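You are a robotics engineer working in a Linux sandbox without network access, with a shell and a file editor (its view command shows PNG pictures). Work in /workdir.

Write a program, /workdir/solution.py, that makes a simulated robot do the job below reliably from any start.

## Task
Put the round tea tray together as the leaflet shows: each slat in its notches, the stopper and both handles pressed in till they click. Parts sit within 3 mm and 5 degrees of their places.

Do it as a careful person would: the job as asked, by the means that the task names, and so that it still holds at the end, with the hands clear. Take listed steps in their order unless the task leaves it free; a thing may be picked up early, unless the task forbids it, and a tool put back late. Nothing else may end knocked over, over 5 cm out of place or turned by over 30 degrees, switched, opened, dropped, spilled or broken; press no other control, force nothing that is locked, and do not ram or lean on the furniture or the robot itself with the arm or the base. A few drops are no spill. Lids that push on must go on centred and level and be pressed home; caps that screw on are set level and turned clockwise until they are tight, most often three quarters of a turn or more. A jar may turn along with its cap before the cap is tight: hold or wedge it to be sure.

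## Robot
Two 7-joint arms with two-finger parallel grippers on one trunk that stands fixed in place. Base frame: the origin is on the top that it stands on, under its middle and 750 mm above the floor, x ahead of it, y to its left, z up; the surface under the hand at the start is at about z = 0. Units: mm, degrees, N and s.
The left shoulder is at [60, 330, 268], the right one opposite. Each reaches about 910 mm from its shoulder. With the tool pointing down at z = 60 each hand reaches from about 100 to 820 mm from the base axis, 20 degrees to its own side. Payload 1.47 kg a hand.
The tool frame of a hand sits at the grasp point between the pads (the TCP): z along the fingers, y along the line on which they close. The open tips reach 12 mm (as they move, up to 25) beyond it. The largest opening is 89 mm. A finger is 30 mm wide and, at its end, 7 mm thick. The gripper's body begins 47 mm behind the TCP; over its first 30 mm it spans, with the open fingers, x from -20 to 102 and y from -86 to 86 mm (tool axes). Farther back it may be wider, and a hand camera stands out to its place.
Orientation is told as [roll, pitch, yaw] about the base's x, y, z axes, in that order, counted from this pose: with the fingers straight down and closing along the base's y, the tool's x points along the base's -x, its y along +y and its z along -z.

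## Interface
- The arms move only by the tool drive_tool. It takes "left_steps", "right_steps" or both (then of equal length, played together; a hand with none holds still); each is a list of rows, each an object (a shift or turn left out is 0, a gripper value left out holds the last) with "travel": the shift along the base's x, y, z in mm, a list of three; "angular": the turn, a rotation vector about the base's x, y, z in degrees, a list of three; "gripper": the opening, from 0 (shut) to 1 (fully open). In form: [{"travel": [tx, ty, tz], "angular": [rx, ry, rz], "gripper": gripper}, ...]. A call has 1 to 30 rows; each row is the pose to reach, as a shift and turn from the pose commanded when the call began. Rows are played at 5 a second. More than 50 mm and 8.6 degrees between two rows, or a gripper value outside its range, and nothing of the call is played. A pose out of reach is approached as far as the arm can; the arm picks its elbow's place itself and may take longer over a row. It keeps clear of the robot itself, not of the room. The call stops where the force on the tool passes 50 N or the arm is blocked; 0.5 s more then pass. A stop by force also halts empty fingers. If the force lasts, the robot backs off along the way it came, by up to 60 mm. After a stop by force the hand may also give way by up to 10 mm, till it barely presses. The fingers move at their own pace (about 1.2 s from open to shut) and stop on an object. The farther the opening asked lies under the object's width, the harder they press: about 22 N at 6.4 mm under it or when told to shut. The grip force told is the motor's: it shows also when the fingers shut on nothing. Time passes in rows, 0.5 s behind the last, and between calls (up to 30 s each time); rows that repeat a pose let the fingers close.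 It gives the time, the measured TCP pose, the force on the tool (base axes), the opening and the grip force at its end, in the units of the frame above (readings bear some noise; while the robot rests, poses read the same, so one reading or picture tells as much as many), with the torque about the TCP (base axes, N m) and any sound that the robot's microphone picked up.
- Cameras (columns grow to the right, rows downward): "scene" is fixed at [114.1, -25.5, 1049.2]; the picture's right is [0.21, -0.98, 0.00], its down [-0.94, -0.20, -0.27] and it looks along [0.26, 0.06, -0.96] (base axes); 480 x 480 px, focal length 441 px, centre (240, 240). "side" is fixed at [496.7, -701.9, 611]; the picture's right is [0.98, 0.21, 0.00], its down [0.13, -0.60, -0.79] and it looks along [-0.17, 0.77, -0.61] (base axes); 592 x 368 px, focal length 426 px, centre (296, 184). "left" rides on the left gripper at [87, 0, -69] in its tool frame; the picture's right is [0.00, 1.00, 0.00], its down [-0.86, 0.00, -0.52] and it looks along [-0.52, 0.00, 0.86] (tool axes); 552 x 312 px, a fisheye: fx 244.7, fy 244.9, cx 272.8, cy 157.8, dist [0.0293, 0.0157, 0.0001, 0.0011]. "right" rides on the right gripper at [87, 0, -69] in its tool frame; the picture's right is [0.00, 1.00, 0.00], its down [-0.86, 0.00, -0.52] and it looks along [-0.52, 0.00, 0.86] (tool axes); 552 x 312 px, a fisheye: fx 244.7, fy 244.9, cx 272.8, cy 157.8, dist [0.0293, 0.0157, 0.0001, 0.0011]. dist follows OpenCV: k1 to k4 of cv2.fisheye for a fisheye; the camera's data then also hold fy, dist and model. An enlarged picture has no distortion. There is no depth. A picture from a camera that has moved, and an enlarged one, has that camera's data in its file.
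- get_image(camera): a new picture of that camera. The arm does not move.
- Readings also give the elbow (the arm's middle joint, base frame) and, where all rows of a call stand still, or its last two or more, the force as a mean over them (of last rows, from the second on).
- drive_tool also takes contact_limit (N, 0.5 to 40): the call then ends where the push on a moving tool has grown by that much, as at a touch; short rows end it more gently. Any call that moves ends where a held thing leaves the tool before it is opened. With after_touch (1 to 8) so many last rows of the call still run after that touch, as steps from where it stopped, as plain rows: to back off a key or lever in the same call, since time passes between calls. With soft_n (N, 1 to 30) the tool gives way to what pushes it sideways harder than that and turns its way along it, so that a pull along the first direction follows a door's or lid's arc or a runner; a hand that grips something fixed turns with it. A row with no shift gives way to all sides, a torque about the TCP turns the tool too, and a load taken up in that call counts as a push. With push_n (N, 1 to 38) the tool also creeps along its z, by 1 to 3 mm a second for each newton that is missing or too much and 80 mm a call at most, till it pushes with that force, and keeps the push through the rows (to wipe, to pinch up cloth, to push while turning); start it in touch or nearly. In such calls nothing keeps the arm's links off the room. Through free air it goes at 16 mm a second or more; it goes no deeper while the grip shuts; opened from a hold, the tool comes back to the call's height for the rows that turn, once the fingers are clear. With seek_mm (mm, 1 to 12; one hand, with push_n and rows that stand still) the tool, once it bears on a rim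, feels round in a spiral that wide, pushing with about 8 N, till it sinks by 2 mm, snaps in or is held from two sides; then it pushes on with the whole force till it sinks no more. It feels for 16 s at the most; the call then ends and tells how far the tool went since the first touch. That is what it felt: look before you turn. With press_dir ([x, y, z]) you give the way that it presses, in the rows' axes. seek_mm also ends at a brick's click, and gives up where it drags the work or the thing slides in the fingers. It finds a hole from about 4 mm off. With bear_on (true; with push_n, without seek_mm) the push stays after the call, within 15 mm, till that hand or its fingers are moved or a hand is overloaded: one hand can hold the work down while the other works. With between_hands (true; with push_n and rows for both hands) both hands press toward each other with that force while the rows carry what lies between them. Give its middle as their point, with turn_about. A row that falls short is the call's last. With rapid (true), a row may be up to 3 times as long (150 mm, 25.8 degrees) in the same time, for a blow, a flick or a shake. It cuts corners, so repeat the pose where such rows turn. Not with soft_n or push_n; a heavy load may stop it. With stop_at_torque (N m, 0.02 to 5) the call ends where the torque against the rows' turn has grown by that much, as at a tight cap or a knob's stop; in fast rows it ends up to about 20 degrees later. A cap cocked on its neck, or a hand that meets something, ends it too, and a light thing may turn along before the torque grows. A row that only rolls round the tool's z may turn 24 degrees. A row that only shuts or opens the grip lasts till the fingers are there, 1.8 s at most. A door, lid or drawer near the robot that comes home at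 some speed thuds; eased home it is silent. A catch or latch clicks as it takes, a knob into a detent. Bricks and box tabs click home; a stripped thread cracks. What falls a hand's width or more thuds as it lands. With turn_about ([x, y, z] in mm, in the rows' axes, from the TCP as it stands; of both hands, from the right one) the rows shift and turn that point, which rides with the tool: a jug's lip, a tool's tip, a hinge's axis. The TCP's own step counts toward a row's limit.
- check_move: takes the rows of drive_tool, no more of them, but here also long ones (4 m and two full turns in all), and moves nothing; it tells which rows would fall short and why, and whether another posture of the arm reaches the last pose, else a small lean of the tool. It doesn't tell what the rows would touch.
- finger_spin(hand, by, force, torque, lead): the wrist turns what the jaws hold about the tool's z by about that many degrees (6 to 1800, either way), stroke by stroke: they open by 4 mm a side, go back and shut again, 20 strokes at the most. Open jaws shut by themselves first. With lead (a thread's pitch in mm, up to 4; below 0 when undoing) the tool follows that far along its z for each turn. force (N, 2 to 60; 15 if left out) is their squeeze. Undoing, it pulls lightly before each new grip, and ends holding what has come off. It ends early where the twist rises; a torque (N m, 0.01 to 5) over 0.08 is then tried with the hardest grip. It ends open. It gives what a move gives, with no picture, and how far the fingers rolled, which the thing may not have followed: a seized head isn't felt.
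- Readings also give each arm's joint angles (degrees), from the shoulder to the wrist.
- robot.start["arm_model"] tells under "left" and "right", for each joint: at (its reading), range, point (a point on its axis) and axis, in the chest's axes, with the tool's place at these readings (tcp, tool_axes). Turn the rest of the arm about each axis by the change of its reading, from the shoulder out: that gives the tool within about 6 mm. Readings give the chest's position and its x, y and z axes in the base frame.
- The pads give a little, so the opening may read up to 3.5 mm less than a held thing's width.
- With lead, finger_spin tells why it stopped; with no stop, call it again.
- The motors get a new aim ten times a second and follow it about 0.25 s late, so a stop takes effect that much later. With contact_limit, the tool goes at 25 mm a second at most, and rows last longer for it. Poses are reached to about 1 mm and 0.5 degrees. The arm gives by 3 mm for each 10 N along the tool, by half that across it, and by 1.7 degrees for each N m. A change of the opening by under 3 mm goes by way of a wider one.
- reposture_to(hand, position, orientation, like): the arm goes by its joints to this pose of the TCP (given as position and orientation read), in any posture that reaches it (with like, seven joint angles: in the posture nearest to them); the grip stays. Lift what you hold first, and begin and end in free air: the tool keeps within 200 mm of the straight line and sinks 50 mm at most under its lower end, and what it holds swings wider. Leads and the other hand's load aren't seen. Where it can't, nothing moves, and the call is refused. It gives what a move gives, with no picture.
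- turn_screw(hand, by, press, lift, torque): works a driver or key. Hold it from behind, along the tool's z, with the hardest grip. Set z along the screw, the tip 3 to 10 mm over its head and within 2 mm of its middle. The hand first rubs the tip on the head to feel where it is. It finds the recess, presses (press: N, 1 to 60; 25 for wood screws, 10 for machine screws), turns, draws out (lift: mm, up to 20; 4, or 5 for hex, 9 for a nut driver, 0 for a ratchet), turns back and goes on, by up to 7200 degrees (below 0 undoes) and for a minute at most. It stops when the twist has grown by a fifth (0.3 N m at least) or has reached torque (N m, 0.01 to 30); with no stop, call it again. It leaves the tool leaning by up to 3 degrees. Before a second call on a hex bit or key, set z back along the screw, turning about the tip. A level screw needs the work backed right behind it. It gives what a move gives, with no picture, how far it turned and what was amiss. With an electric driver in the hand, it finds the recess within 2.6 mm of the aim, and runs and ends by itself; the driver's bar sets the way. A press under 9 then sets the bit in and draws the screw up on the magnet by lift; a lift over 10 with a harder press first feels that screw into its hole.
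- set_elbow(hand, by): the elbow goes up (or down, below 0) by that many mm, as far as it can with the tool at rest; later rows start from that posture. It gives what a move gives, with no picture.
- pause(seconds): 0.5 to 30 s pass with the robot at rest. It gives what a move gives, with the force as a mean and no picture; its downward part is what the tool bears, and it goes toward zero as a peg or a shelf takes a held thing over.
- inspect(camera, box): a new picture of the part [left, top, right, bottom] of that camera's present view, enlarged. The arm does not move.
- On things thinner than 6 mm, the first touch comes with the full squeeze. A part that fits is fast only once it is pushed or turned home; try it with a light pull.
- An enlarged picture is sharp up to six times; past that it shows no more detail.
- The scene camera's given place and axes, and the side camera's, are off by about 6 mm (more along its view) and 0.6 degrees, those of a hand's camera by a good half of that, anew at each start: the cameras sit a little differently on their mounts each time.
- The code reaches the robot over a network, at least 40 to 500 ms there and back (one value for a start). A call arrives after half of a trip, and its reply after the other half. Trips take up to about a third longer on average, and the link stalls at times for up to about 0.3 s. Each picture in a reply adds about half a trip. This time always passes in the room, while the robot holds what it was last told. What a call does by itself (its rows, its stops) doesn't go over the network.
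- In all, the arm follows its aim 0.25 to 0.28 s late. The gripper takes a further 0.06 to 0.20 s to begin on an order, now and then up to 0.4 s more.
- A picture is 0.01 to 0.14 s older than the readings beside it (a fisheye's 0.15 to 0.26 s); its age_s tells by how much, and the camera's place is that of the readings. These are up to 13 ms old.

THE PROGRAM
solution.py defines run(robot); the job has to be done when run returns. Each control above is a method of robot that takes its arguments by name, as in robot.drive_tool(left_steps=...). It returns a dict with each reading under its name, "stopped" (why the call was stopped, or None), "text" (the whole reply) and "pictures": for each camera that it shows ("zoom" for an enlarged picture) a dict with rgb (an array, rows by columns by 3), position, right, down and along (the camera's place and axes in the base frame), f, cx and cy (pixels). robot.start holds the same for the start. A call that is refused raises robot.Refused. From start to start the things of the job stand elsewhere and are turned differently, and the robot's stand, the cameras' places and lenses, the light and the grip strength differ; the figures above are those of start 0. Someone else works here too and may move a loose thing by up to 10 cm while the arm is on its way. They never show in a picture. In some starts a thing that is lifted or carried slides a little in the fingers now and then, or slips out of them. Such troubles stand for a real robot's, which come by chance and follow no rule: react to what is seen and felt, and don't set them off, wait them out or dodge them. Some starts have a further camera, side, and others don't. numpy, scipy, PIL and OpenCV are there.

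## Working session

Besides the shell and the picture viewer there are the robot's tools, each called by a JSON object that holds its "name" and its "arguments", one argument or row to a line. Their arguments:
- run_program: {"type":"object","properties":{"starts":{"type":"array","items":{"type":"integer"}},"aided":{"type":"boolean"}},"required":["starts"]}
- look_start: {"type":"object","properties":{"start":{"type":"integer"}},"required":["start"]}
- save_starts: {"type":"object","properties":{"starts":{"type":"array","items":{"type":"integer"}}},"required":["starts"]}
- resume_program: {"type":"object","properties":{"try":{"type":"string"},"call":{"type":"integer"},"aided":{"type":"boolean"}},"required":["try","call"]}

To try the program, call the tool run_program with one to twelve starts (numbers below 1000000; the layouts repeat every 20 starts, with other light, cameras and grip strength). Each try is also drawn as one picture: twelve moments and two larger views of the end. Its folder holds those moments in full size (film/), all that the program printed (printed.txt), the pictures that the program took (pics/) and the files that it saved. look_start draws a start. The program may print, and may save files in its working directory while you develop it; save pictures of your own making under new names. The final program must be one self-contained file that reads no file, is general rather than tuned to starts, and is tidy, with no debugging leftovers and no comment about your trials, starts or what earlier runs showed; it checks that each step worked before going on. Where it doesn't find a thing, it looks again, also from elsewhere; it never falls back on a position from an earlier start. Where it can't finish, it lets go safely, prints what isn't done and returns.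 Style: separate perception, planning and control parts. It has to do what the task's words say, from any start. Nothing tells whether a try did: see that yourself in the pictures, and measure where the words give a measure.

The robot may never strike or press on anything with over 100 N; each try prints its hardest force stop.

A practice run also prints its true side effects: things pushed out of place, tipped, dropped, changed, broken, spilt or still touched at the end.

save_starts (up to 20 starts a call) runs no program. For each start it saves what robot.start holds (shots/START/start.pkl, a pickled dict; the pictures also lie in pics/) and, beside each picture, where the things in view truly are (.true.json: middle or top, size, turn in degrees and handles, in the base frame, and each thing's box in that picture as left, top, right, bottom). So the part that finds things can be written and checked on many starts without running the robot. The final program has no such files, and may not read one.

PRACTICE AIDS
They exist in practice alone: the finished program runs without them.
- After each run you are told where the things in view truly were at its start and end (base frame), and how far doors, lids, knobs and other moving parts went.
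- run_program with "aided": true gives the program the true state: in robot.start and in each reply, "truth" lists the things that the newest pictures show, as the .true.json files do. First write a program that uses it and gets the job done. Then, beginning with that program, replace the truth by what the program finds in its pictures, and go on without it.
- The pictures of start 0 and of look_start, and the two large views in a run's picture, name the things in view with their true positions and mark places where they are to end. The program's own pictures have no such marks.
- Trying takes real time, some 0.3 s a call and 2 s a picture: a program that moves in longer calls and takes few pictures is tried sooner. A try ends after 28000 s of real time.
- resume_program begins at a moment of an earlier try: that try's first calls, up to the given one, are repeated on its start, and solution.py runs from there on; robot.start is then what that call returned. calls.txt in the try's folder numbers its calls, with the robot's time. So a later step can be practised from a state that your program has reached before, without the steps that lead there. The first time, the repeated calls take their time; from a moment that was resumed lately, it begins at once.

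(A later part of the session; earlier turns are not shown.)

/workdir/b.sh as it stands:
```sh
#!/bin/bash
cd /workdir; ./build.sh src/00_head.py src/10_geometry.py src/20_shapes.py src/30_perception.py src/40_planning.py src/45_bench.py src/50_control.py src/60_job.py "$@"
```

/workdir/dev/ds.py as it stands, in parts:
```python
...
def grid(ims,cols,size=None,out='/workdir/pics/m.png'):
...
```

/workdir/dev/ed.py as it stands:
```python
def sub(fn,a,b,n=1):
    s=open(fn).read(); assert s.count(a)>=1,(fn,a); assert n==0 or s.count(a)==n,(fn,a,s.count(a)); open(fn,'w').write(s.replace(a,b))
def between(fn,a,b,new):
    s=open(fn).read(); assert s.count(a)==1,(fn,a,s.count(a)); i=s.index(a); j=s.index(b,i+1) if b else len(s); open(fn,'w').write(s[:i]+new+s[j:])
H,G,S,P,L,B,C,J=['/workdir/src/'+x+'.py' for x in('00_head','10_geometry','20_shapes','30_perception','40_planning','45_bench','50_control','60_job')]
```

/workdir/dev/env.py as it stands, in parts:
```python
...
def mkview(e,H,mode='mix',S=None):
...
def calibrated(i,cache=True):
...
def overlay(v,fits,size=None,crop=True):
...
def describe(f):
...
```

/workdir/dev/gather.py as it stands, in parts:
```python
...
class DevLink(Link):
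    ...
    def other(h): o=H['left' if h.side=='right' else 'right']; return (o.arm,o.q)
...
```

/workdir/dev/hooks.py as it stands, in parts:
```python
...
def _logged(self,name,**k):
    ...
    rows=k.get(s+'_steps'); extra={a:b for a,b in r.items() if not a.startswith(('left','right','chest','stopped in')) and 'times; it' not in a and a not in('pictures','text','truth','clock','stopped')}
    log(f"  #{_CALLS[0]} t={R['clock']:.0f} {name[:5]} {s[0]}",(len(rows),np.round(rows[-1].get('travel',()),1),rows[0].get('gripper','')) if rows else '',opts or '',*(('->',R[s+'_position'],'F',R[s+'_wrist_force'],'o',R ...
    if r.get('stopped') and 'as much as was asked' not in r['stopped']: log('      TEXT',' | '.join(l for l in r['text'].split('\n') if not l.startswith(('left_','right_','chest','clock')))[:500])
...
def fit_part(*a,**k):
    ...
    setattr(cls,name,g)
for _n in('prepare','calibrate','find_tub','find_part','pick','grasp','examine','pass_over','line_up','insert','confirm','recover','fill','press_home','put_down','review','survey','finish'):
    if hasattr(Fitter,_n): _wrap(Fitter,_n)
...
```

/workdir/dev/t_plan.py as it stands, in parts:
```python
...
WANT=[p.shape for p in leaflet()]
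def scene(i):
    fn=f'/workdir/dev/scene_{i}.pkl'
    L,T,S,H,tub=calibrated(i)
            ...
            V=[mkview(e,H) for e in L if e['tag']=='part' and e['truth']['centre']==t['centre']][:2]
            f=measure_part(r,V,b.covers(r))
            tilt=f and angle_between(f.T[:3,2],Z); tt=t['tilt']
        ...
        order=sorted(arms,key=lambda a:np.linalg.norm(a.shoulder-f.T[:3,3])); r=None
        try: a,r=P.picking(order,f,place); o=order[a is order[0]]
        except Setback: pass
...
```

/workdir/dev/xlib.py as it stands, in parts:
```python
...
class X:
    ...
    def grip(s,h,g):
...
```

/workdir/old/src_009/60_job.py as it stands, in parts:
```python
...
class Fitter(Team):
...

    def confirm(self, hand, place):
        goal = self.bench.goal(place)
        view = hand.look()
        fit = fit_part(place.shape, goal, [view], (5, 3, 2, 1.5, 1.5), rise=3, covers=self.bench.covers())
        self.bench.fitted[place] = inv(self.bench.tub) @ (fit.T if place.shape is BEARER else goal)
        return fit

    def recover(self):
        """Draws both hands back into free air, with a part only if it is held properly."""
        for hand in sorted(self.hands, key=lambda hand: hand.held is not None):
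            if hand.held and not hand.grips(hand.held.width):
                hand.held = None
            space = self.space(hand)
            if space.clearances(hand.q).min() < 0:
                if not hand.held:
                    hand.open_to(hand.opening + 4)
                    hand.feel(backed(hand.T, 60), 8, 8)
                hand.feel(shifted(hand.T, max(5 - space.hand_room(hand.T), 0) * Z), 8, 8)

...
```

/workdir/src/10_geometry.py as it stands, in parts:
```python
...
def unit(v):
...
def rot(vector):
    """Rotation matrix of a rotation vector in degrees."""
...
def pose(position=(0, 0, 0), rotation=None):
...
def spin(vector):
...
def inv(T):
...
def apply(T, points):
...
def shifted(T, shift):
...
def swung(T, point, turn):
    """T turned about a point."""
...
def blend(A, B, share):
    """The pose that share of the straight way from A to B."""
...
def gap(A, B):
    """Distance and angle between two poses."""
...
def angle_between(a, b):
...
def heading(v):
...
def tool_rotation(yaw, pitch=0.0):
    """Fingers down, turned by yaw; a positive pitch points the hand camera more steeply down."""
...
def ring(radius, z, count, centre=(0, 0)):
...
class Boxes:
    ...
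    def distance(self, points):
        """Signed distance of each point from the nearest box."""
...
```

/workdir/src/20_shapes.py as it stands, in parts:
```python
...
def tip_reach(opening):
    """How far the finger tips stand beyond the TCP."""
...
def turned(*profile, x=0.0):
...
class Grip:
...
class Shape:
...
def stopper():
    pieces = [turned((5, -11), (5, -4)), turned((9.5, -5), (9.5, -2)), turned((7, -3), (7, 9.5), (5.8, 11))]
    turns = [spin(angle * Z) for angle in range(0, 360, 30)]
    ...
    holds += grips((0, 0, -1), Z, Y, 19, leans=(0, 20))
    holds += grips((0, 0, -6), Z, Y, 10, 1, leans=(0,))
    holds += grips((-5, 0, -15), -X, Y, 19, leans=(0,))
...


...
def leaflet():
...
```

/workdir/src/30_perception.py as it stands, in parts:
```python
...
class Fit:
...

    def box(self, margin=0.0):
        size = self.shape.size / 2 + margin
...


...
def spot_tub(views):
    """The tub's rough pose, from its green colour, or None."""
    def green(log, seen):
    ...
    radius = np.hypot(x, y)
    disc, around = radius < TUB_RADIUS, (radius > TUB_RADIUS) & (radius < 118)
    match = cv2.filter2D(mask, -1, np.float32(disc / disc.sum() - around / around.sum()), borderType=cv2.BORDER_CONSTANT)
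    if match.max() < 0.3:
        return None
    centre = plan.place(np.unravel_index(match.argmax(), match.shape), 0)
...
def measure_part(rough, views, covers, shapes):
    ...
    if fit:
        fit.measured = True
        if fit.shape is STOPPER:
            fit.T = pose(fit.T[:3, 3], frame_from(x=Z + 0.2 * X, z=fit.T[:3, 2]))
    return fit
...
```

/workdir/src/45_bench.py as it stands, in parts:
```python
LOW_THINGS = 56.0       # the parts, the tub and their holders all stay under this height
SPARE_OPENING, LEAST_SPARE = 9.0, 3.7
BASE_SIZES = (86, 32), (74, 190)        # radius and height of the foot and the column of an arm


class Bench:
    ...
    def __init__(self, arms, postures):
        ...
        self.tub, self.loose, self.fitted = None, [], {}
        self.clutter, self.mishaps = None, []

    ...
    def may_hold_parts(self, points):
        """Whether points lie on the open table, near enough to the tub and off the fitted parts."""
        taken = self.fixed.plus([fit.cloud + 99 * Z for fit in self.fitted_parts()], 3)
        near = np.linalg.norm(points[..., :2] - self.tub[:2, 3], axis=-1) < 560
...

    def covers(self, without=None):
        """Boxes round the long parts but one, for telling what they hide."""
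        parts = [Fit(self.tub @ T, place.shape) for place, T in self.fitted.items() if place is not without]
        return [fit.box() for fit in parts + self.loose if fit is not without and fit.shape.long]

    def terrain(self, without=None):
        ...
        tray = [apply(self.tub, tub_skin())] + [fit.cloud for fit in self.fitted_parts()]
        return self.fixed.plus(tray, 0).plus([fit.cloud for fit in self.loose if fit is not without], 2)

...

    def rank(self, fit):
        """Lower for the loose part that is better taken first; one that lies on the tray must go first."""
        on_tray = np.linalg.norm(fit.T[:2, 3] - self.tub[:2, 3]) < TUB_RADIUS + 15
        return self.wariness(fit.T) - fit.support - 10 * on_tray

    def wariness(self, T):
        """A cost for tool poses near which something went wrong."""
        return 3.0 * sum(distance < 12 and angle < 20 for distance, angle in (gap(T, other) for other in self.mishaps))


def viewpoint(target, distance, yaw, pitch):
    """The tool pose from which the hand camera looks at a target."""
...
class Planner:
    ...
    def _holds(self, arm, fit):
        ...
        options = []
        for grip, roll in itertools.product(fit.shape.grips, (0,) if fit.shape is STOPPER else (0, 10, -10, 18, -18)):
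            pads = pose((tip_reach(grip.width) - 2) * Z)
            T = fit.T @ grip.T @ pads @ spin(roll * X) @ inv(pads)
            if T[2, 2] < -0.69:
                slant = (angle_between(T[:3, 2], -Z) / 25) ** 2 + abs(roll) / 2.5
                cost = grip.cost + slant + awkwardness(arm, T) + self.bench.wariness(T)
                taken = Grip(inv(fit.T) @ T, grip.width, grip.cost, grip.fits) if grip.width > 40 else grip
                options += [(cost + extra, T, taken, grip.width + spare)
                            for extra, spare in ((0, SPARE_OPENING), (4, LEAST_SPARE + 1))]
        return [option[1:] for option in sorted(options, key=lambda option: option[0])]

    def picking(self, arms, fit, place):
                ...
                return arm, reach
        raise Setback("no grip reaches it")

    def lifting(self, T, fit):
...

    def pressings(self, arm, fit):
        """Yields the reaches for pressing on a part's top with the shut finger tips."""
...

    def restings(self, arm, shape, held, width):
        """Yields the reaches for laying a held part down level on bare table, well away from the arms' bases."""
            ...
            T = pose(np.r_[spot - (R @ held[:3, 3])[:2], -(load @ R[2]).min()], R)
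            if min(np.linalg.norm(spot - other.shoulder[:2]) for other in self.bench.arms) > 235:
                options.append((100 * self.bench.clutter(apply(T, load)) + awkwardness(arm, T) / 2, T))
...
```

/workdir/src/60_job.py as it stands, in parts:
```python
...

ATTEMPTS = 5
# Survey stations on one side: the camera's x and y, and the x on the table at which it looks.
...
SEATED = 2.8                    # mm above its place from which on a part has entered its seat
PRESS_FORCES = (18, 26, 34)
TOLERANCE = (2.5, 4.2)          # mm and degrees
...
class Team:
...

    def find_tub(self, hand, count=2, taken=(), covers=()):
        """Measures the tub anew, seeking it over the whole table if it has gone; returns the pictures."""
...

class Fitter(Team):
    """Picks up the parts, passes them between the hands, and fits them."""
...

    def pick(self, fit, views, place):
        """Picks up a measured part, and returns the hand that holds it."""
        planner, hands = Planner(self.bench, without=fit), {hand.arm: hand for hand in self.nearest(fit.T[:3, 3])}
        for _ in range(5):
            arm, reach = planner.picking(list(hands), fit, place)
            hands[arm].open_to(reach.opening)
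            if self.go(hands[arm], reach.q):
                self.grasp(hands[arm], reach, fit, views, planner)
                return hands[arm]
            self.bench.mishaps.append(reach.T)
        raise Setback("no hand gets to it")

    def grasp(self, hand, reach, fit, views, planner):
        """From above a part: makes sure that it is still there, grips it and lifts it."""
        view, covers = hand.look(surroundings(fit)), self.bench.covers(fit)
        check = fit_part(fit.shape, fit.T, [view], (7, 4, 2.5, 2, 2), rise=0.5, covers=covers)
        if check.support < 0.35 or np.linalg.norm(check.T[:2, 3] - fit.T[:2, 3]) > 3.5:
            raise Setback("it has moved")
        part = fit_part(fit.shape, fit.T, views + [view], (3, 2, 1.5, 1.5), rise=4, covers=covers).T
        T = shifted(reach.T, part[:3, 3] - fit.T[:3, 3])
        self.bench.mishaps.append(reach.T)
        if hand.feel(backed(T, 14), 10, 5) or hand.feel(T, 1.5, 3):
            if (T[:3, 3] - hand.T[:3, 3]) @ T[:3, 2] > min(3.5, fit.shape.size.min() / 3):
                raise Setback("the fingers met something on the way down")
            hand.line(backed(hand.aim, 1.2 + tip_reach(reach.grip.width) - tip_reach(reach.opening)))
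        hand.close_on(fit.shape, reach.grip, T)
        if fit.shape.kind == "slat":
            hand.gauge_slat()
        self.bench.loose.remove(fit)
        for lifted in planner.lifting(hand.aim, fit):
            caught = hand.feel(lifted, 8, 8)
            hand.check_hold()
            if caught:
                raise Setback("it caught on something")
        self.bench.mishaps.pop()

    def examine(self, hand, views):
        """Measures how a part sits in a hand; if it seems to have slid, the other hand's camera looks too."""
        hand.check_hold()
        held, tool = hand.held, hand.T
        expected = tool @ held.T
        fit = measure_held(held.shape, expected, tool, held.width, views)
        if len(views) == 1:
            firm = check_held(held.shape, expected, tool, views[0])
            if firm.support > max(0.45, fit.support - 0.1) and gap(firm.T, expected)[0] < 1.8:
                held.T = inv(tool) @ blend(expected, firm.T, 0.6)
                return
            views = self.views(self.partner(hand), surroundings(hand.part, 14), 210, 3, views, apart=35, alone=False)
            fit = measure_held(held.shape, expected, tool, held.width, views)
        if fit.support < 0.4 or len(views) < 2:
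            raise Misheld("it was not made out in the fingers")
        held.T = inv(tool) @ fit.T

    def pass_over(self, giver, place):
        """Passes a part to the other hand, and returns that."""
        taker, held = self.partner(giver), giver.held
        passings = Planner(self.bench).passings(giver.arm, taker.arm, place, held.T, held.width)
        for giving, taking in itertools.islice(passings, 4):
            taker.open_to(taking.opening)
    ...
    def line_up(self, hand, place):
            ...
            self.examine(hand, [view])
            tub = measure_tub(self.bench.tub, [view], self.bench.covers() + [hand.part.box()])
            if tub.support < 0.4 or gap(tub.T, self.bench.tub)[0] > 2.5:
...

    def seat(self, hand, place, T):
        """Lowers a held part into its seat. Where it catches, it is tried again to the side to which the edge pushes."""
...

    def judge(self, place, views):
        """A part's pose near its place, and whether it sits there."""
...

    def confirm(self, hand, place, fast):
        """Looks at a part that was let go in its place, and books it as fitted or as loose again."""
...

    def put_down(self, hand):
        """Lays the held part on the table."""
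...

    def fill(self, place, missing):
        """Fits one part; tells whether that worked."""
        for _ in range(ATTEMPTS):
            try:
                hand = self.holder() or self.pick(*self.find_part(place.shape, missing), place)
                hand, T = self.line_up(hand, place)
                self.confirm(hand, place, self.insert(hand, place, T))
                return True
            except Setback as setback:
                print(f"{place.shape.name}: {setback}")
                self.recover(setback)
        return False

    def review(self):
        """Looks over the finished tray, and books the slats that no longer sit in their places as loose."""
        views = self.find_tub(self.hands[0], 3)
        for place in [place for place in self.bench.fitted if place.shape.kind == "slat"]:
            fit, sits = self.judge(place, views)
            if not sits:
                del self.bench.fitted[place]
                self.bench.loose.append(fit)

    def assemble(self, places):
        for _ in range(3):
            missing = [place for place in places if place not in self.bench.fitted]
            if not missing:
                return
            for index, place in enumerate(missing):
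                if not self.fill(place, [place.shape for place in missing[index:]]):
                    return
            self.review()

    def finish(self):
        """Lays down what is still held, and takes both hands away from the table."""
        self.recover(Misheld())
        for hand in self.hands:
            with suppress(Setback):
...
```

View /tmp/a.png

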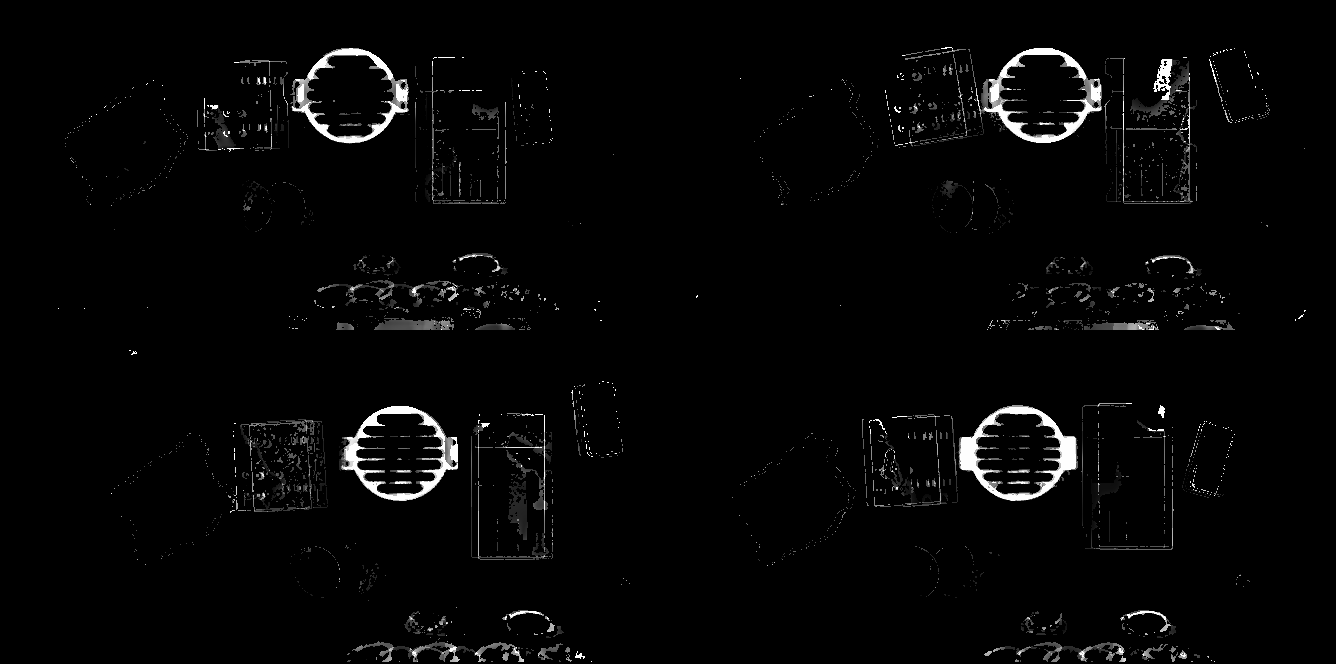

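```bash
cd /workdir; cat > /tmp/e2.py <<'E'
import sys; sys.path.insert(0,'/workdir/dev')
from ed import *
sub(P,'''    disc, around = radius < TUB_RADIUS, (radius > TUB_RADIUS) & (radius < 118)
    match = cv2.filter2D(mask, -1, np.float32(disc / disc.sum() - around / around.sum()), borderType=cv2.BORDER_CONSTANT)
    if match.max() < 0.3:
''','''    rim, around = (radius > 84) & (radius < TUB_RADIUS), (radius > 97) & (radius < 112)
    match = cv2.filter2D(mask, -1, np.float32(rim / rim.sum() - around / around.sum()), borderType=cv2.BORDER_CONSTANT)
    if match.max() < 0.33:
''')
sub(P,'"""The tub\'s rough pose, from its green colour, or None."""','"""The tub\'s rough pose, from its green rim and ears, or None."""')

# ---- bench
sub(B,"self.clutter, self.mishaps = None, []","self.clutter, self.mishaps, self.bumps = None, [], []")
sub(B,'''        """Boxes round the long parts but one, for telling what they hide."""
        parts = [Fit(self.tub @ T, place.shape) for place, T in self.fitted.items() if place is not without]
        return [fit.box() for fit in parts + self.loose if fit is not without and fit.shape.long]
''','''        """Boxes round the fitted and the long parts but one, for telling what they hide."""
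        parts = [Fit(self.tub @ T, place.shape) for place, T in self.fitted.items() if place is not without]
        return [fit.box() for fit in parts + [fit for fit in self.loose if fit.shape.long] if fit is not without]
''')
sub(B,"return self.fixed.plus(tray, 0).plus(","return self.fixed.plus(tray + self.bumps, 0).plus(")
between(B,'    def rank(self, fit):','    def wariness','''    def rank(self, fit):
        """Lower for the loose part that is better taken first; one that lies on the tray must go first."""
        on_tray = np.linalg.norm(fit.T[:2, 3] - self.tub[:2, 3]) < TUB_RADIUS + 15
        failures = sum(np.linalg.norm(T[:2, 3] - fit.T[:2, 3]) < 25 for T in self.mishaps)
        return 0.3 * (failures // 3) - fit.support - 10 * on_tray

    def hemmed_in(self, fit):
        """Whether the fingers have come down more than once on something beside a part."""
        return sum(fit.box().distance(bump).min() < 25 for bump in self.bumps) > 1

''')
sub(B,'''        raise Setback("no grip reaches it")
''','''        return None, None
''')
sub(B,'''        for grip, roll in itertools.product(fit.shape.grips, (0,) if fit.shape is STOPPER else (0, 10, -10, 18, -18)):
            pads = pose((tip_reach(grip.width) - 2) * Z)
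            T = fit.T @ grip.T @ pads @ spin(roll * X) @ inv(pads)
            if T[2, 2] < -0.69:
                slant = (angle_between(T[:3, 2], -Z) / 25) ** 2 + abs(roll) / 2.5
                cost = grip.cost + slant + awkwardness(arm, T) + self.bench.wariness(T)
                taken = Grip(inv(fit.T) @ T, grip.width, grip.cost, grip.fits) if grip.width > 40 else grip
                options += [(cost + extra, T, taken, grip.width + spare)
                            for extra, spare in ((0, SPARE_OPENING), (4, LEAST_SPARE + 1))]
''','''        for grip, roll in itertools.product(fit.shape.grips, (0, 10, -10, 18, -18)):
            if roll and (fit.shape is STOPPER or grip.width > 40):
                continue
            pads = pose((tip_reach(grip.width) - 2) * Z)
            T = fit.T @ grip.T @ pads @ spin(roll * X) @ inv(pads)
            if T[2, 2] < -0.69:
                slant = (angle_between(T[:3, 2], -Z) / 25) ** 2 + abs(roll) / 2.5
                cost = grip.cost + slant + awkwardness(arm, T) + self.bench.wariness(T)
                options += [(cost + extra, T, grip, grip.width + spare)
                            for extra, spare in ((0, SPARE_OPENING), (4, LEAST_SPARE + 1))]
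''')
between(B,'    def pressings(','    def restings(','''    def pressings(self, arm, fit, way=0 * Z):
        """Yields the reaches for pressing on a part with the shut finger tips, and for going a way from there."""
        close, cloud, options = Space(arm, self.ground, 0), fit.cloud, []
        spots = [0 * X, 35 * X, -35 * X] if fit.shape.long else [(fit.shape.size[2] / 2 - 4) * Z]
        for spot, ahead, turn in itertools.product(spots, (0, 3, 6) if way.any() else (0,), range(0, 360, 90)):
            top = apply(fit.T, spot)
            top[2] = cloud[np.linalg.norm(cloud[:, :2] - top[:2], axis=1) < 8, 2].max()
            T = pose(top + ahead * unit(way) + tip_reach(0) * Z, tool_rotation(heading(fit.T[:, 0]) + turn))
            crosswise = turn % 180 > 0
            cost = awkwardness(arm, T) + self.bench.wariness(T) + ahead / 3 + abs(spot[0]) / 20
            options.append((cost + (crosswise == way.any()), T))
        for _, T in sorted(options, key=lambda option: option[0]):
            hover = shifted(T, max(LOW_THINGS + 8 + tip_reach(0) - T[2, 3], 20) * Z)
            if min(close.hand_room(T), close.hand_room(shifted(T, way))) > 0.5:
                q = Space(arm, self.air, 0).posture(hover, 4, then=[shifted(T, -8 * Z), shifted(T, way)])
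                if q is not None:
                    yield Reach(T, hover, q)

    def drags(self, fit):
        """The ways in which a part may be dragged, those toward open ground first."""
        across = rot((heading(fit.T[:, 0]) + 90) * Z) @ X
        ways = DRAG * (np.array([across, -across]) if fit.shape.long else ring(1, 0, 8))
        foot = apply(fit.T, fit.shape.outline[::4]) * (1, 1, 0) + (fit.cloud[:, 2].min() + 3) * Z
        around = (foot[:, None] + np.vstack([ring(radius, 0, 8) for radius in (4, 12, 22, 40)])).reshape(-1, 3)

        def crowding(way):
            blocked = np.clip(-self.ground.clearance(around + way), 0, 40).mean()
            toward_bumps = sum(unit(bump.mean(0) - fit.T[:3, 3]) @ unit(way) for bump in self.bench.bumps)
            return blocked + toward_bumps + 2 * self.bench.wariness(shifted(fit.T, way))

        return sorted(ways, key=crowding)

''')
sub(B,"SPARE_OPENING, LEAST_SPARE = 9.0, 3.7\n","SPARE_OPENING, LEAST_SPARE = 9.0, 3.7\nDRAG = 18.0             # how far a part is dragged to make room for the fingers\n")
sub(B,"if min(np.linalg.norm(spot - other.shoulder[:2]) for other in self.bench.arms) > 235:","if spot[0] > 175 and min(np.linalg.norm(spot - other.shoulder[:2]) for other in self.bench.arms) > 235:")

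# ---- job
sub(J,"ATTEMPTS = 5","ATTEMPTS = 12")
sub(J,"PRESS_FORCES = (18, 26, 34)","PRESS_FORCES = (8, 8, 12, 18, 26)")
between(J,'    def find_tub(','class Fitter','''    def find_tub(self, hand, count=2, taken=()):
        """Measures the tub anew, seeking it over the whole table if it has gone; returns the pictures."""
        for _ in range(3):
            views = self.views(hand, self.tub_outline(), 250, count, taken, apart=35)
            fit = max((measure_tub(self.bench.tub, views, self.bench.covers(), rough) for rough in (False, True)),
                      key=lambda fit: fit.support)
            if fit.support > 0.5:
                self.bench.tub = fit.T
                return views
            self.spot_tub_again()
            taken = ()
        raise Setback("the tub could not be measured")

    def spot_parts_again(self, missing, shift):
        """Surveys the table anew for the missing parts that have not been measured from close by."""
        bench, wanted = self.bench, list(missing)
        bench.loose = [fit for fit in bench.loose if fit.measured]
        for fit in bench.loose:
            with suppress(ValueError):
                wanted.remove(fit.shape)
        bench.loose += spot_parts([views[0] for views in self.survey(shift)], wanted, bench.may_hold_parts)

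    def find_part(self, shape, missing):
        """A closely measured part of a shape, with its pictures; missing lists all shapes not yet fitted."""
        bench, shifts, surveyed = self.bench, itertools.cycle(STATION_SHIFTS), False
        for _ in range(12):
            known = [fit for fit in bench.loose if fit.shape is shape]
            if not known and surveyed:
                known = [fit for fit in bench.loose if not fit.measured and fit.shape.resembles(shape)]
            if not known:
                self.spot_parts_again(missing, next(shifts))
                surveyed = True
                continue
            rough = min(known, key=lambda fit: bench.rank(fit) + abs(fit.shape.size[0] - shape.size[0]) / 50)
            views = []
            for hand in self.nearest(rough.T[:3, 3]):
                views = self.views(hand, surroundings(rough, 22), 166 + 0.4 * rough.shape.size[0], 2, views)
            fit = measure_part(rough, views, bench.covers(rough), missing)
            bench.loose = [other for other in bench.loose if other is not rough] + [fit] * (fit is not None)
            if fit and fit.shape is shape:
                return fit, views
        raise Setback("it was not found")


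''')
between(J,'    def pick(','    def examine(','''    def pick(self, fit, views, place):
        """Picks up a measured part, and returns the hand that holds it."""
        planner, hands = Planner(self.bench, without=fit), {hand.arm: hand for hand in self.nearest(fit.T[:3, 3])}
        for _ in range(0 if self.bench.hemmed_in(fit) else 5):
            arm, reach = planner.picking(list(hands), fit, place)
            if reach is None:
                break
            hands[arm].open_to(reach.opening)
            if self.go(hands[arm], reach.q):
                self.grasp(hands[arm], reach, fit, views, planner)
                return hands[arm]
            self.bench.mishaps.append(reach.T)
        self.drag(fit, planner)
        raise Setback("it lay too close to something to be gripped")

    def touch(self, fit, planner, way=0 * Z):
        """Sets the shut finger tips of a hand on a part; returns the hand, or None if neither gets there."""
        for hand in self.nearest(fit.T[:3, 3]):
            for reach in itertools.islice(planner.pressings(hand.arm, fit, way), 3):
                hand.open_to(0)
                if self.go(hand, reach.q):
                    hand.feel(shifted(reach.T, 10 * Z), 8, 3) or hand.feel(shifted(reach.T, -5 * Z), 1.2, 3)
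                    return hand
        return None

    def drag(self, fit, planner):
        """Drags a part a little toward open ground."""
        for way in planner.drags(fit):
            hand = self.touch(fit, planner, way)
            if hand:
                hand.wipe(way)
                hand.line(shifted(hand.aim, 50 * Z), 15)
                self.bench.mishaps.append(shifted(fit.T, way))
                self.bench.bumps.clear()
                fit.T = shifted(fit.T, way / 2)
                return

    def grasp(self, hand, reach, fit, views, planner):
        """From above a part: makes sure that it is still there, grips it and lifts it."""
        view, covers = hand.look(surroundings(fit)), self.bench.covers(fit)
        check = fit_part(fit.shape, fit.T, [view], (7, 4, 2.5, 2, 2), rise=0.5, covers=covers)
        if check.support < 0.35 or np.linalg.norm(check.T[:2, 3] - fit.T[:2, 3]) > 3.5:
            raise Setback("it has moved")
        part = fit_part(fit.shape, fit.T, views + [view], (3, 2, 1.5, 1.5), rise=4, covers=covers).T
        T = shifted(reach.T, part[:3, 3] - fit.T[:3, 3])
        self.bench.mishaps.append(reach.T)
        if hand.feel(backed(T, 14), 10, 5) or hand.feel(T, 1.5, 3):
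            if (T[:3, 3] - hand.T[:3, 3]) @ T[:3, 2] > (2.0 if fit.shape is HANDLE else 3.5):
                self.bench.bumps.append(hand.touched())
                raise Setback("the fingers met something on the way down")
        hand.close_on(fit.shape, reach.grip, T)
        if fit.shape.kind == "slat":
            hand.gauge_slat()
        self.bench.loose.remove(fit)
        self.lift(hand, planner.lifting(hand.aim, fit))
        self.bench.mishaps.pop()
        self.bench.bumps.clear()

    def lift(self, hand, poses):
        """Lifts a part through some poses. One that catches, or stays wedged in something, is let go where it lay."""
        start = hand.aim
        if hand.held.shape.long and len(poses) == 1:
            hand.feel(shifted(start, 9 * Z), 3, 8, rest=4)
            stuck = hand.burdened() and not self.work_free(hand, start)
        else:
            stuck = False
        stuck = stuck or any(hand.feel(T, 8, 8) for T in poses)
        hand.check_hold()
        if stuck:
            hand.feel(start, 3, 4)
            self.bench.loose.append(hand.part)
            hand.let_go(SPARE_OPENING)
            raise Setback("it is caught on something")

    def work_free(self, hand, start):
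        """Levers a wedged part up about each end in turn and waggles it; tells whether it came free."""
        part, size = start @ hand.held.T, hand.held.shape.size
        for end in (1, -1, 1, -1):
            hand.feel(start, 2, 4)
            foot = apply(part, end * size[0] / 2 * X)
            foot[2] = apply(part, hand.held.shape.corners)[:, 2].min()
            tipped = swung(start, foot, 9 * end * np.cross(Z, part[:3, 0]))
            for yaw in (0, 3.5, -3.5, 0):
                hand.line(swung(tipped, apply(part, end * size[0] / 3 * X), yaw * Z), 1.5)
            hand.feel(shifted(tipped, 8 * Z), 3, 8, rest=4)
            hand.check_hold()
            if not hand.burdened():
                return True
            hand.feel(tipped, 3, 4)
        return False

''')
between(J,'    def examine(','    def pass_over(','''    def examine(self, hand, views):
        """Measures how a part sits in a hand. The other hand's camera looks too if the part seems to have slid,
        and at a handle, whose pins one camera cannot place well enough."""
        hand.check_hold()
        held, tool, firm = hand.held, hand.T, None
        expected = tool @ held.T
        fit = measure_held(held.shape, expected, tool, held.width, views)
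        if len(views) == 1:
            firm = check_held(held.shape, expected, tool, views[0])
            if firm.support < max(0.45, fit.support - 0.1) or gap(firm.T, expected)[0] > 1.8:
                firm = None
            if firm is None or held.shape is HANDLE:
                views = self.views(self.partner(hand), surroundings(hand.part, 14), 210, 3, views, apart=35, alone=False)
                fit = measure_held(held.shape, expected, tool, held.width, views)
        if fit.support > 0.4 and len(views) > 1:
            held.T = inv(tool) @ fit.T
        elif firm:
            held.T = inv(tool) @ blend(expected, firm.T, 0.6)
        else:
            raise Misheld("it was not made out in the fingers")

''')
sub(J,"self.bench.covers() + [hand.part.box()])","self.bench.covers() + [hand.part.box()], turn=0.3)")
between(J,'    def seat(','    def judge(','''    def lower(self, hand, place, T):
        """Lowers a held part toward tool pose T, with a light push where it rubs; tells whether it is in its seat."""
        def seated():
            hand.check_hold()
            return hand.T[2, 3] - T[2, 3] < SEATED or (place.clicks and self.link.latched)

        for _ in range(3):
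            hand.feel(shifted(T, -4 * Z), 1.0, 6)
            if seated():
                return True
            height = hand.T[2, 3]
            hand.line(shifted(hand.aim, -2.5 * Z), 1.0, rest=3)
            if hand.force[2] > 2.5 or height - hand.T[2, 3] < 1:
                break
        if place.clicks and not seated():
            hand.seek()
        return seated()

    def seat(self, hand, place, T):
        """Brings a held part into its seat. Where it catches, it is tried again to the side to which the edge pushes."""
        hand.line(shifted(T, (hand.T[2, 3] - T[2, 3]) * Z), 15)
        if hand.feel(shifted(T, (place.depth + 4) * Z), 6, 4):
            hand.check_hold()
            raise Setback("it met something above its place")
        aside = np.zeros(3)
        for guess in (X, -X) if place.clicks else (X, -X, Y, -Y, 0 * X):
            if self.lower(hand, place, shifted(T, aside)):
                return
            push = hand.force * (1, 1, 0)
            aside = aside + 1.2 * unit(push) if np.linalg.norm(push) > 1.3 else 1.8 * self.bench.tub[:3, :3] @ guess
            hand.line(shifted(hand.aim, (T[2, 3] + place.depth + 5 - hand.T[2, 3]) * Z), 4)
            hand.line(shifted(T, aside + (place.depth + 2.5) * Z))
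        raise Setback("it did not go in")

    def press(self, hand):
        """Presses straight down, harder each time, till a snap fit has clicked. If that pops open, it is eased first."""
        for force in PRESS_FORCES:
            if self.link.latched:
                return
            if self.link.latched is not None:
                hand.line(shifted(hand.aim, 3 * Z), 1.5)
                self.link.latched, force = None, PRESS_FORCES[0]
            hand.feel(shifted(hand.aim, -(5 + 0.6 * force) * Z), 1.0, force)

    def insert(self, hand, place, T):
        """Seats a part, presses it home if it is to click, lets go, and books it as fitted."""
        if place.clicks:
            self.link.latched = None
        self.seat(hand, place, T)
        if place.clicks:
            self.press(hand)
        elif hand.force[2] > 2.5:
            hand.line(shifted(hand.aim, (hand.T[2, 3] - hand.aim[2, 3]) * Z))
        hand.let_go(LEAST_SPARE if place.shape.kind == "slat" else SPARE_OPENING)
        hand.line(shifted(hand.aim, 35 * Z), 20)
        own = Fit(self.bench.goal(place), place.shape)
        if place.clicks and not self.link.latched:
            self.press_home(own)
            if not self.link.latched:
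                self.bench.loose.append(own)
                raise Setback("it did not click")
        self.bench.fitted[place] = inv(self.bench.tub) @ own.T

    def press_home(self, fit):
        """Presses with shut finger tips on a part that stands in its seat."""
        hand = self.touch(fit, Planner(self.bench))
        if hand:
            self.press(hand)
            hand.line(shifted(hand.aim, 50 * Z), 15)

''')
between(J,'    def confirm(','    def put_down(','''    def confirm(self, hand, place):
        """Looks at a part that was let go in its place, and books it as it is found: fitted, or loose again."""
        views = self.find_tub(hand, 2, [hand.look()])
        if not place.clicks and not self.verify(place, views, hand):
            raise Setback("it does not sit in its place")

    def verify(self, place, views, hand):
        """Books a part as the pictures, and more of them if in doubt, show it; tells whether it sits in its place."""
        fit, sits = self.judge(place, views)
        if not sits:
            fit, sits = self.judge(place, self.find_tub(hand, len(views) + 2, views))
        if sits:
            self.bench.fitted[place] = inv(self.bench.tub) @ fit.T
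        else:
            self.bench.unbook(place, fit)
        return sits

''')
between(J,'    def fill(','    def finish(','''    def fill(self, place, missing):
        """Fits one part; tells whether that worked."""
        for _ in range(ATTEMPTS):
            try:
                hand = self.holder() or self.pick(*self.find_part(place.shape, missing), place)
                hand, T = self.line_up(hand, place)
                self.insert(hand, place, T)
                self.confirm(hand, place)
            except Setback as setback:
                print(f"{place.shape.name}: {setback}")
                self.recover(setback)
            if place in self.bench.fitted:
                return True
        return False

    def review(self):
        """Looks over the finished tray. Slats that are out of place, and handles after a pop, are booked as loose."""
        hand = self.hands[0]
        views = self.find_tub(hand, 3)
        for place in list(self.bench.fitted):
            if place.shape.kind == "slat":
                self.verify(place, views, hand)
            elif place.shape is HANDLE and not self.link.latched:
                self.bench.unbook(place, Fit(self.bench.goal(place), HANDLE))

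    def assemble(self, places):
        for _ in range(3):
            missing = [place for place in places if place not in self.bench.fitted]
            if not missing:
                return
            for index, place in enumerate(missing):
                if not self.fill(place, [place.shape for place in missing[index:]]):
                    return
            self.review()

''')
sub(B,'''    def covers(self, without=None):''','''    def unbook(self, place, fit):
        """Counts a fitted part as loose again."""
        del self.fitted[place]
        self.loose.append(fit)

    def covers(self, without=None):''')
sub(B,'''        """Whether points lie on the open table, near enough to the tub and off the fitted parts."""
        taken = self.fixed.plus([fit.cloud + 99 * Z for fit in self.fitted_parts()], 3)''','''        """Whether points lie on the open table, near enough to the tub and off the known parts."""
        taken = self.fixed.plus([fit.cloud + 99 * Z for fit in self.fitted_parts() + self.loose], 3)''')
sub(J,'''    except Setback as setback:
        print(f"Stopped: {setback}")''','''    except (Setback, ValueError, cv2.error) as error:
        print(f"Stopped: {error}")''')
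E
python /tmp/e2.py && sed -i "s/'press_home','put_down'/'press_home','drag','work_free','put_down'/" dev/hooks.py && sed -i "s/'F',R\[s+'_wrist_force'\],'o'/'F',R[s+'_wrist_force'],*(('T',R[s+'_wrist_torque']) if rows and len(rows) in(8,9) and not opts else ()),'o'/" dev/hooks.py && ./b.sh dev/hooks.py; cd dev; sed -i "s/f=measure_part(r,V,b.covers(r))/f=measure_part(r,V,b.covers(r),WANT)/; s/        try: a,r=P.picking(order,f,place); o=order\[a is order\[0\]\]/        a,r=P.picking(order,f,place); o=order[a is order[0]]/; /except Setback: pass/d" t_plan.py; mkdir -p oldscenes; mv scene_*.pkl oldscenes/; (python t_plan.py 0 1 2 3 4 5 6 7 8 9 > /tmp/p1.txt 2>&1 &) ; timeout 570 python t_plan.py 10 11 12 13 14 15 16 17 18 19 > /tmp/p2.txt 2>&1; cat /tmp/p1.txt /tmp/p2.txt
```

```text
2242 solution.py
found 12
   ODD short pale slat [560.0, 239.0, 7.0] 0 0 None
0 fence 529 0.0 0.0 0.0 0.0 0.0 0.6 0.0 0.0 0.6 0.6>0.0@147[12s] 0.0 2.2 20s
found 12
1 fence 529 2.6MOVE[13s] 0.6 0.0 0.0 0.0 0.0 0.0 0.0 0.0 0.0 2.2 0.0 20s
found 12
2 fence 532 0.6 0.0 0.0 0.0 0.0 0.0 0.0 0.0 0.6>0.0@147[21s] 0.0 0.2>0.3@148[6s] 5.2MOVE[15s] 49s
found 12
3 fence 530 3.4 0.0 0.0 0.0 0.6 0.0 0.0 0.0 0.0 0.0 0.0 0.0 8s
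found 12
4 fence 531 0.0 0.0 0.0 0.6 0.0 0.6>0.0@187[7s] 0.0 0.6 0.0 0.0 2.2 0.0 14s
found 12
5 fence 577 0.0>1.0@220 0.0 0.6 0.0 0.0 0.6 0.0 0.6 0.0 0.0 0.2>0.3@150[4s] 2.2 14s
found 12
6 fence 572 0.0 0.0>0.0@146 0.6 0.0 0.0 0.0 0.6 0.0 0.0 0.0 0.0 5.6 11s
found 12
10 fence 530 2.2 0.0 0.0 0.0 0.0 0.0 0.0 0.0 0.0 0.0 0.0 0.0 8s
found 12
   ODD short dark slat [422.0, 321.0, 13.0] 23 2 ('short dark slat', '[422.9 320.7  15.1] yaw 166.5 tilt 8.9 s 0.53 l 504')
   ODD red drain stopper [334.0, -342.0, 9.0] 100 2 ('stopper', '[ 333.3 -340.7    6.6] yaw -40.6 tilt 99.4 s 0.64 l 77')
11 fence 530 NONE(stopper [ 333. -341.    7.]) 0.0 0.0 0.0 0.0 0.6 0.0 0.0 0.0 0.0 0.6 0.0 9s
found 12
12 fence 584 2.2 0.0 0.0>0.0@121[7s] 0.0 0.0 0.0 0.0 0.0 1.1 0.0 1.0>0.3@147 2.2 19s
found 12
13 fence 484 0.0 2.2 0.0>0.0@146[7s] 0.6 0.6>0.0@147[9s] 0.0 0.0 0.6 0.0 0.6>0.0@187[9s] 0.0 0.0 31s
found 12
14 fence 581 0.6 0.0 0.0 0.0 0.0 0.6 0.0 0.6 0.0 0.0 1.0>0.3@152 0.0 10s
found 12
15 fence 480 0.0 0.0 0.0 0.0 0.0 0.6 0.0 0.0 0.0 0.0 0.0 5.2MOVE[6s] 12s
found 12
16 fence 530 0.0 0.0 0.0 0.6>0.0@147[12s] 0.6 2.2 0.6 0.0 0.0 0.0 0.0 4.2MOVE[7s] 25s
```

```bash
cd /workdir/dev; sleep 100; cat /tmp/p1.txt | tail -6; pgrep -f t_plan; cat > /tmp/t.py <<'E'
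import sys; sys.path.insert(0,'/workdir/dev')
from t_plan import *
ims=[]
for i in (1,11):
    b,arms=scene(i); L,T,S,H,tub=calibrated(i)
    f=[f for f in b.loose if f.shape is STOPPER][0]; t=[t for t in T if 'stopper' in t['name']][0]; print(i,describe(f),t,[ (u['centre'],u['yaw']) for u in T if u['name']=='bearer board'])
    V=[mkview(e,H) for e in L if e['tag']=='part' and e['truth']['centre']==t['centre']][:2]
    ims+=[cv2.resize(overlay(v,[f]),(400,400)) for v in V]
    r=[f for f in b.loose if f.shape is BEARER][0]; t=min(parts(T),key=lambda t:np.linalg.norm(r.T[:3,3]-t['centre']))
    V=[mkview(e,H) for e in L if e['tag']=='part' and e['truth']['centre']==t['centre']][:2]
    t0=time.process_time(); measure_part(r,V,b.covers(r),WANT); print('measure',time.process_time()-t0)
grid(ims,4,out='/tmp/a.png')
E
python /tmp/t.py
```

```text
found 12
5 fence 577 0.0>1.0@220 0.0 0.6 0.0 0.0 0.6 0.0 0.6 0.0 0.0 0.2>0.3@150[4s] 2.2 14s
found 12
6 fence 572 0.0 0.0>0.0@146 0.6 0.0 0.0 0.0 0.6 0.0 0.0 0.0 0.0 5.6 11s
found 12
7 fence 565 0.0 0.0 0.0 0.0 0.0 3.5>0.0@165[13s] 0.6>0.0@187[16s] 0.0 0.6 0.0 far0.2>0.3@148[7s] 0.0 39s
6906
1 [ 166.6 -209.2    8.5] yaw -170.1 tilt 98.8 s 1.00 l 0 {'name': 'red drain stopper', 'centre': [167.0, -209.0, 9.0], 'size': [19.0, 19.0, 22.0], 'yaw': 61.0, 'tilt': 100, 'foot_top_z': [-5.0, 22.0]} [([302.0, -232.0, 9.0], -90.0)]
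measure 2.620763653
11 [ 333.3 -340.7    6.6] yaw -40.6 tilt 99.4 s 1.00 l 0 {'name': 'red drain stopper', 'centre': [334.0, -342.0, 9.0], 'size': [19.0, 19.0, 22.0], 'yaw': 1.0, 'tilt': 100, 'foot_top_z': [-5.0, 22.0]} [([279.0, -229.0, 9.0], -94.0)]
measure 2.9686205909999988
```

View /tmp/a.png

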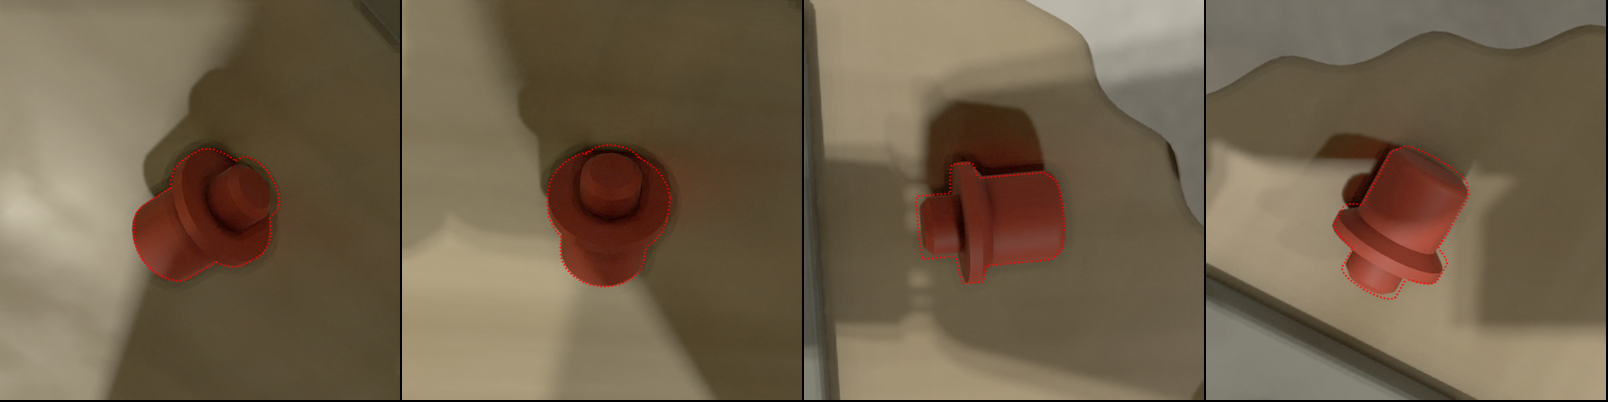

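```bash
cd /workdir; cat > /tmp/e3.py <<'E'
import sys; sys.path.insert(0,'/workdir/dev')
from ed import *
sub(S,"turned((5, -11), (5, -4))","turned((3.8, -11), (4.6, -10.2), (4.6, -4))")
sub(S,"grips((0, 0, -6), Z, Y, 10, 1, leans=(0,))","grips((0, 0, -6), Z, Y, 9, 1, leans=(0,))")
sub(P,'''        fit.measured = True
        if fit.shape is STOPPER:
''','''        fit.measured, fit.T = True, fit.on_table()
        if fit.shape is STOPPER:
''')
sub(P,'''    def box(self, margin=0.0):''','''    def on_table(self):
        """The pose, raised if it reaches below the table."""
        return shifted(self.T, max(-self.cloud[:, 2].min(), 0) * Z)

    def box(self, margin=0.0):''')
sub(J,"rise=4, covers=covers).T\n","rise=4, covers=covers).on_table()\n")
E
python /tmp/e3.py; cd dev; cat /tmp/p1.txt | tail -4; rm scene_11.pkl scene_1.pkl; (python t_plan.py 17 18 19 > /tmp/p2.txt 2>&1 &);  python t_plan.py 11 1; cat > /tmp/t.py <<'E'
import sys; sys.path.insert(0,'/workdir/dev')
from t_plan import *
for i,shape,k in ((1,STOPPER,0),(2,HANDLE,-1),(15,HANDLE,-1),(16,HANDLE,-1)):
    b,arms=scene(i); L,T,S,H,tub=calibrated(i); place=leaflet()[k]
    b.clutter=clutter_map([mkview(e,H) for e in L if e['tag']=='survey' and e['k']==0])
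    f=[f for f in b.loose if f.shape is shape][k]; print(i,describe(f))
    if k: b.loose=[f]; b.fitted={p:p.T for p in leaflet()[:-1]}
    for n in range(3):
        t0=time.time(); P=Planner(b,f); order=sorted(arms,key=lambda a:np.linalg.norm(a.shoulder-f.T[:3,3])); a,r=P.picking(order,f,place)
        if r is None: print('  NONE'); break
        held=inv(r.grip.T); b.loose.remove(f); P=Planner(b)
        if P.fitting(a,place,held,r.grip.width): print('  direct'); break
        if any(P.passings(a,order[a is order[0]],place,held,r.grip.width)): print('  passed',time.time()-t0); break
        rest=next(P.restings(a,shape,held,r.grip.width)); R=rest.T@held
        g=Fit(R,shape); ways=[pose(R[:3,3],rot(heading(R[:,2])*Z)@rot(100*Y))] if shape is STOPPER else [R]
        f=Fit(ways[0],shape); f.T=shifted(f.T,-f.cloud[:,2].min()*Z); b.loose.append(f); print('  rest',describe(f),time.time()-t0)
E
python /tmp/t.py; cat /tmp/p2.txt
```

```text
found 12
7 fence 565 0.0 0.0 0.0 0.0 0.0 3.5>0.0@165[13s] 0.6>0.0@187[16s] 0.0 0.6 0.0 far0.2>0.3@148[7s] 0.0 39s
found 12
8 fence 529 0.0>1.0@220[7s] 0.0 0.0 0.0 0.0 0.0 0.0 0.0 0.0 0.0 0.0 4.2MOVE[8s] 19s
found 12
   ODD short dark slat [422.0, 321.0, 13.0] 23 2 ('short dark slat', '[422.9 320.7  15.1] yaw 166.5 tilt 8.9 s 0.53 l 504')
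11 fence 530 0.0>1.0@133 0.0 0.0 0.0 0.0 0.6 0.0 0.0 0.0 0.0 0.6 0.0 10s
found 12
1 fence 529 2.6MOVE[12s] 0.6 0.0 0.0 0.0 0.0 0.0 0.0 0.0 0.0 2.2 0.0 19s
1 [ 166.6 -209.2    9.1] yaw -169.8 tilt 98.5 s 1.00 l 0
  rest [ 202.1 -120.1    9. ] yaw 90.0 tilt 100.0 s 0.00 l 0 13.211957693099976
  passed 2.5830767154693604
2 [ 209.6 -242.    10.5] yaw 153.8 tilt 80.4 s 1.00 l 0
  rest [177.  -90.4   5.5] yaw -90.0 tilt 90.0 s 0.00 l 0 13.3984854221344
  passed 5.51240873336792
15 [ 183.1 -274.7    9.6] yaw -141.7 tilt 96.8 s 1.00 l 0
  rest [176.6   9.6   5.5] yaw -90.0 tilt 90.0 s 0.00 l 0 9.038979291915894
  passed 7.2787275314331055
16 [ 359.6 -291.8   15.9] yaw -84.2 tilt 91.8 s 1.00 l 0
  rest [226.9 149.7   5.5] yaw 0.0 tilt 90.0 s 0.00 l 0 7.948882102966309
  passed 6.605614423751831
found 12
   ODD long pale slat [265.0, 65.0, 7.0] 90 2 ('short pale slat', '[230.7  66.7  14. ] yaw 173.1 tilt 89.4 s 0.50 l 441')
17 fence 482 0.6 0.0 0.6 0.0 0.0 0.6>0.0@187[12s] 0.6>0.0@147[10s] 0.0 0.0 0.0 0.2>0.3@150 0.6 32s
found 12
   ODD short pale slat [478.0, 253.0, 13.0] 10 2 ('long pale slat', '[446.2 269.8  34.9] yaw 155.4 tilt 21.4 s 0.64 l 340')
18 fence 484 0.0 0.6 0.0 0.0 0.0 0.0 0.0 0.6 1.1 0.0 0.0 7.2 7s
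```

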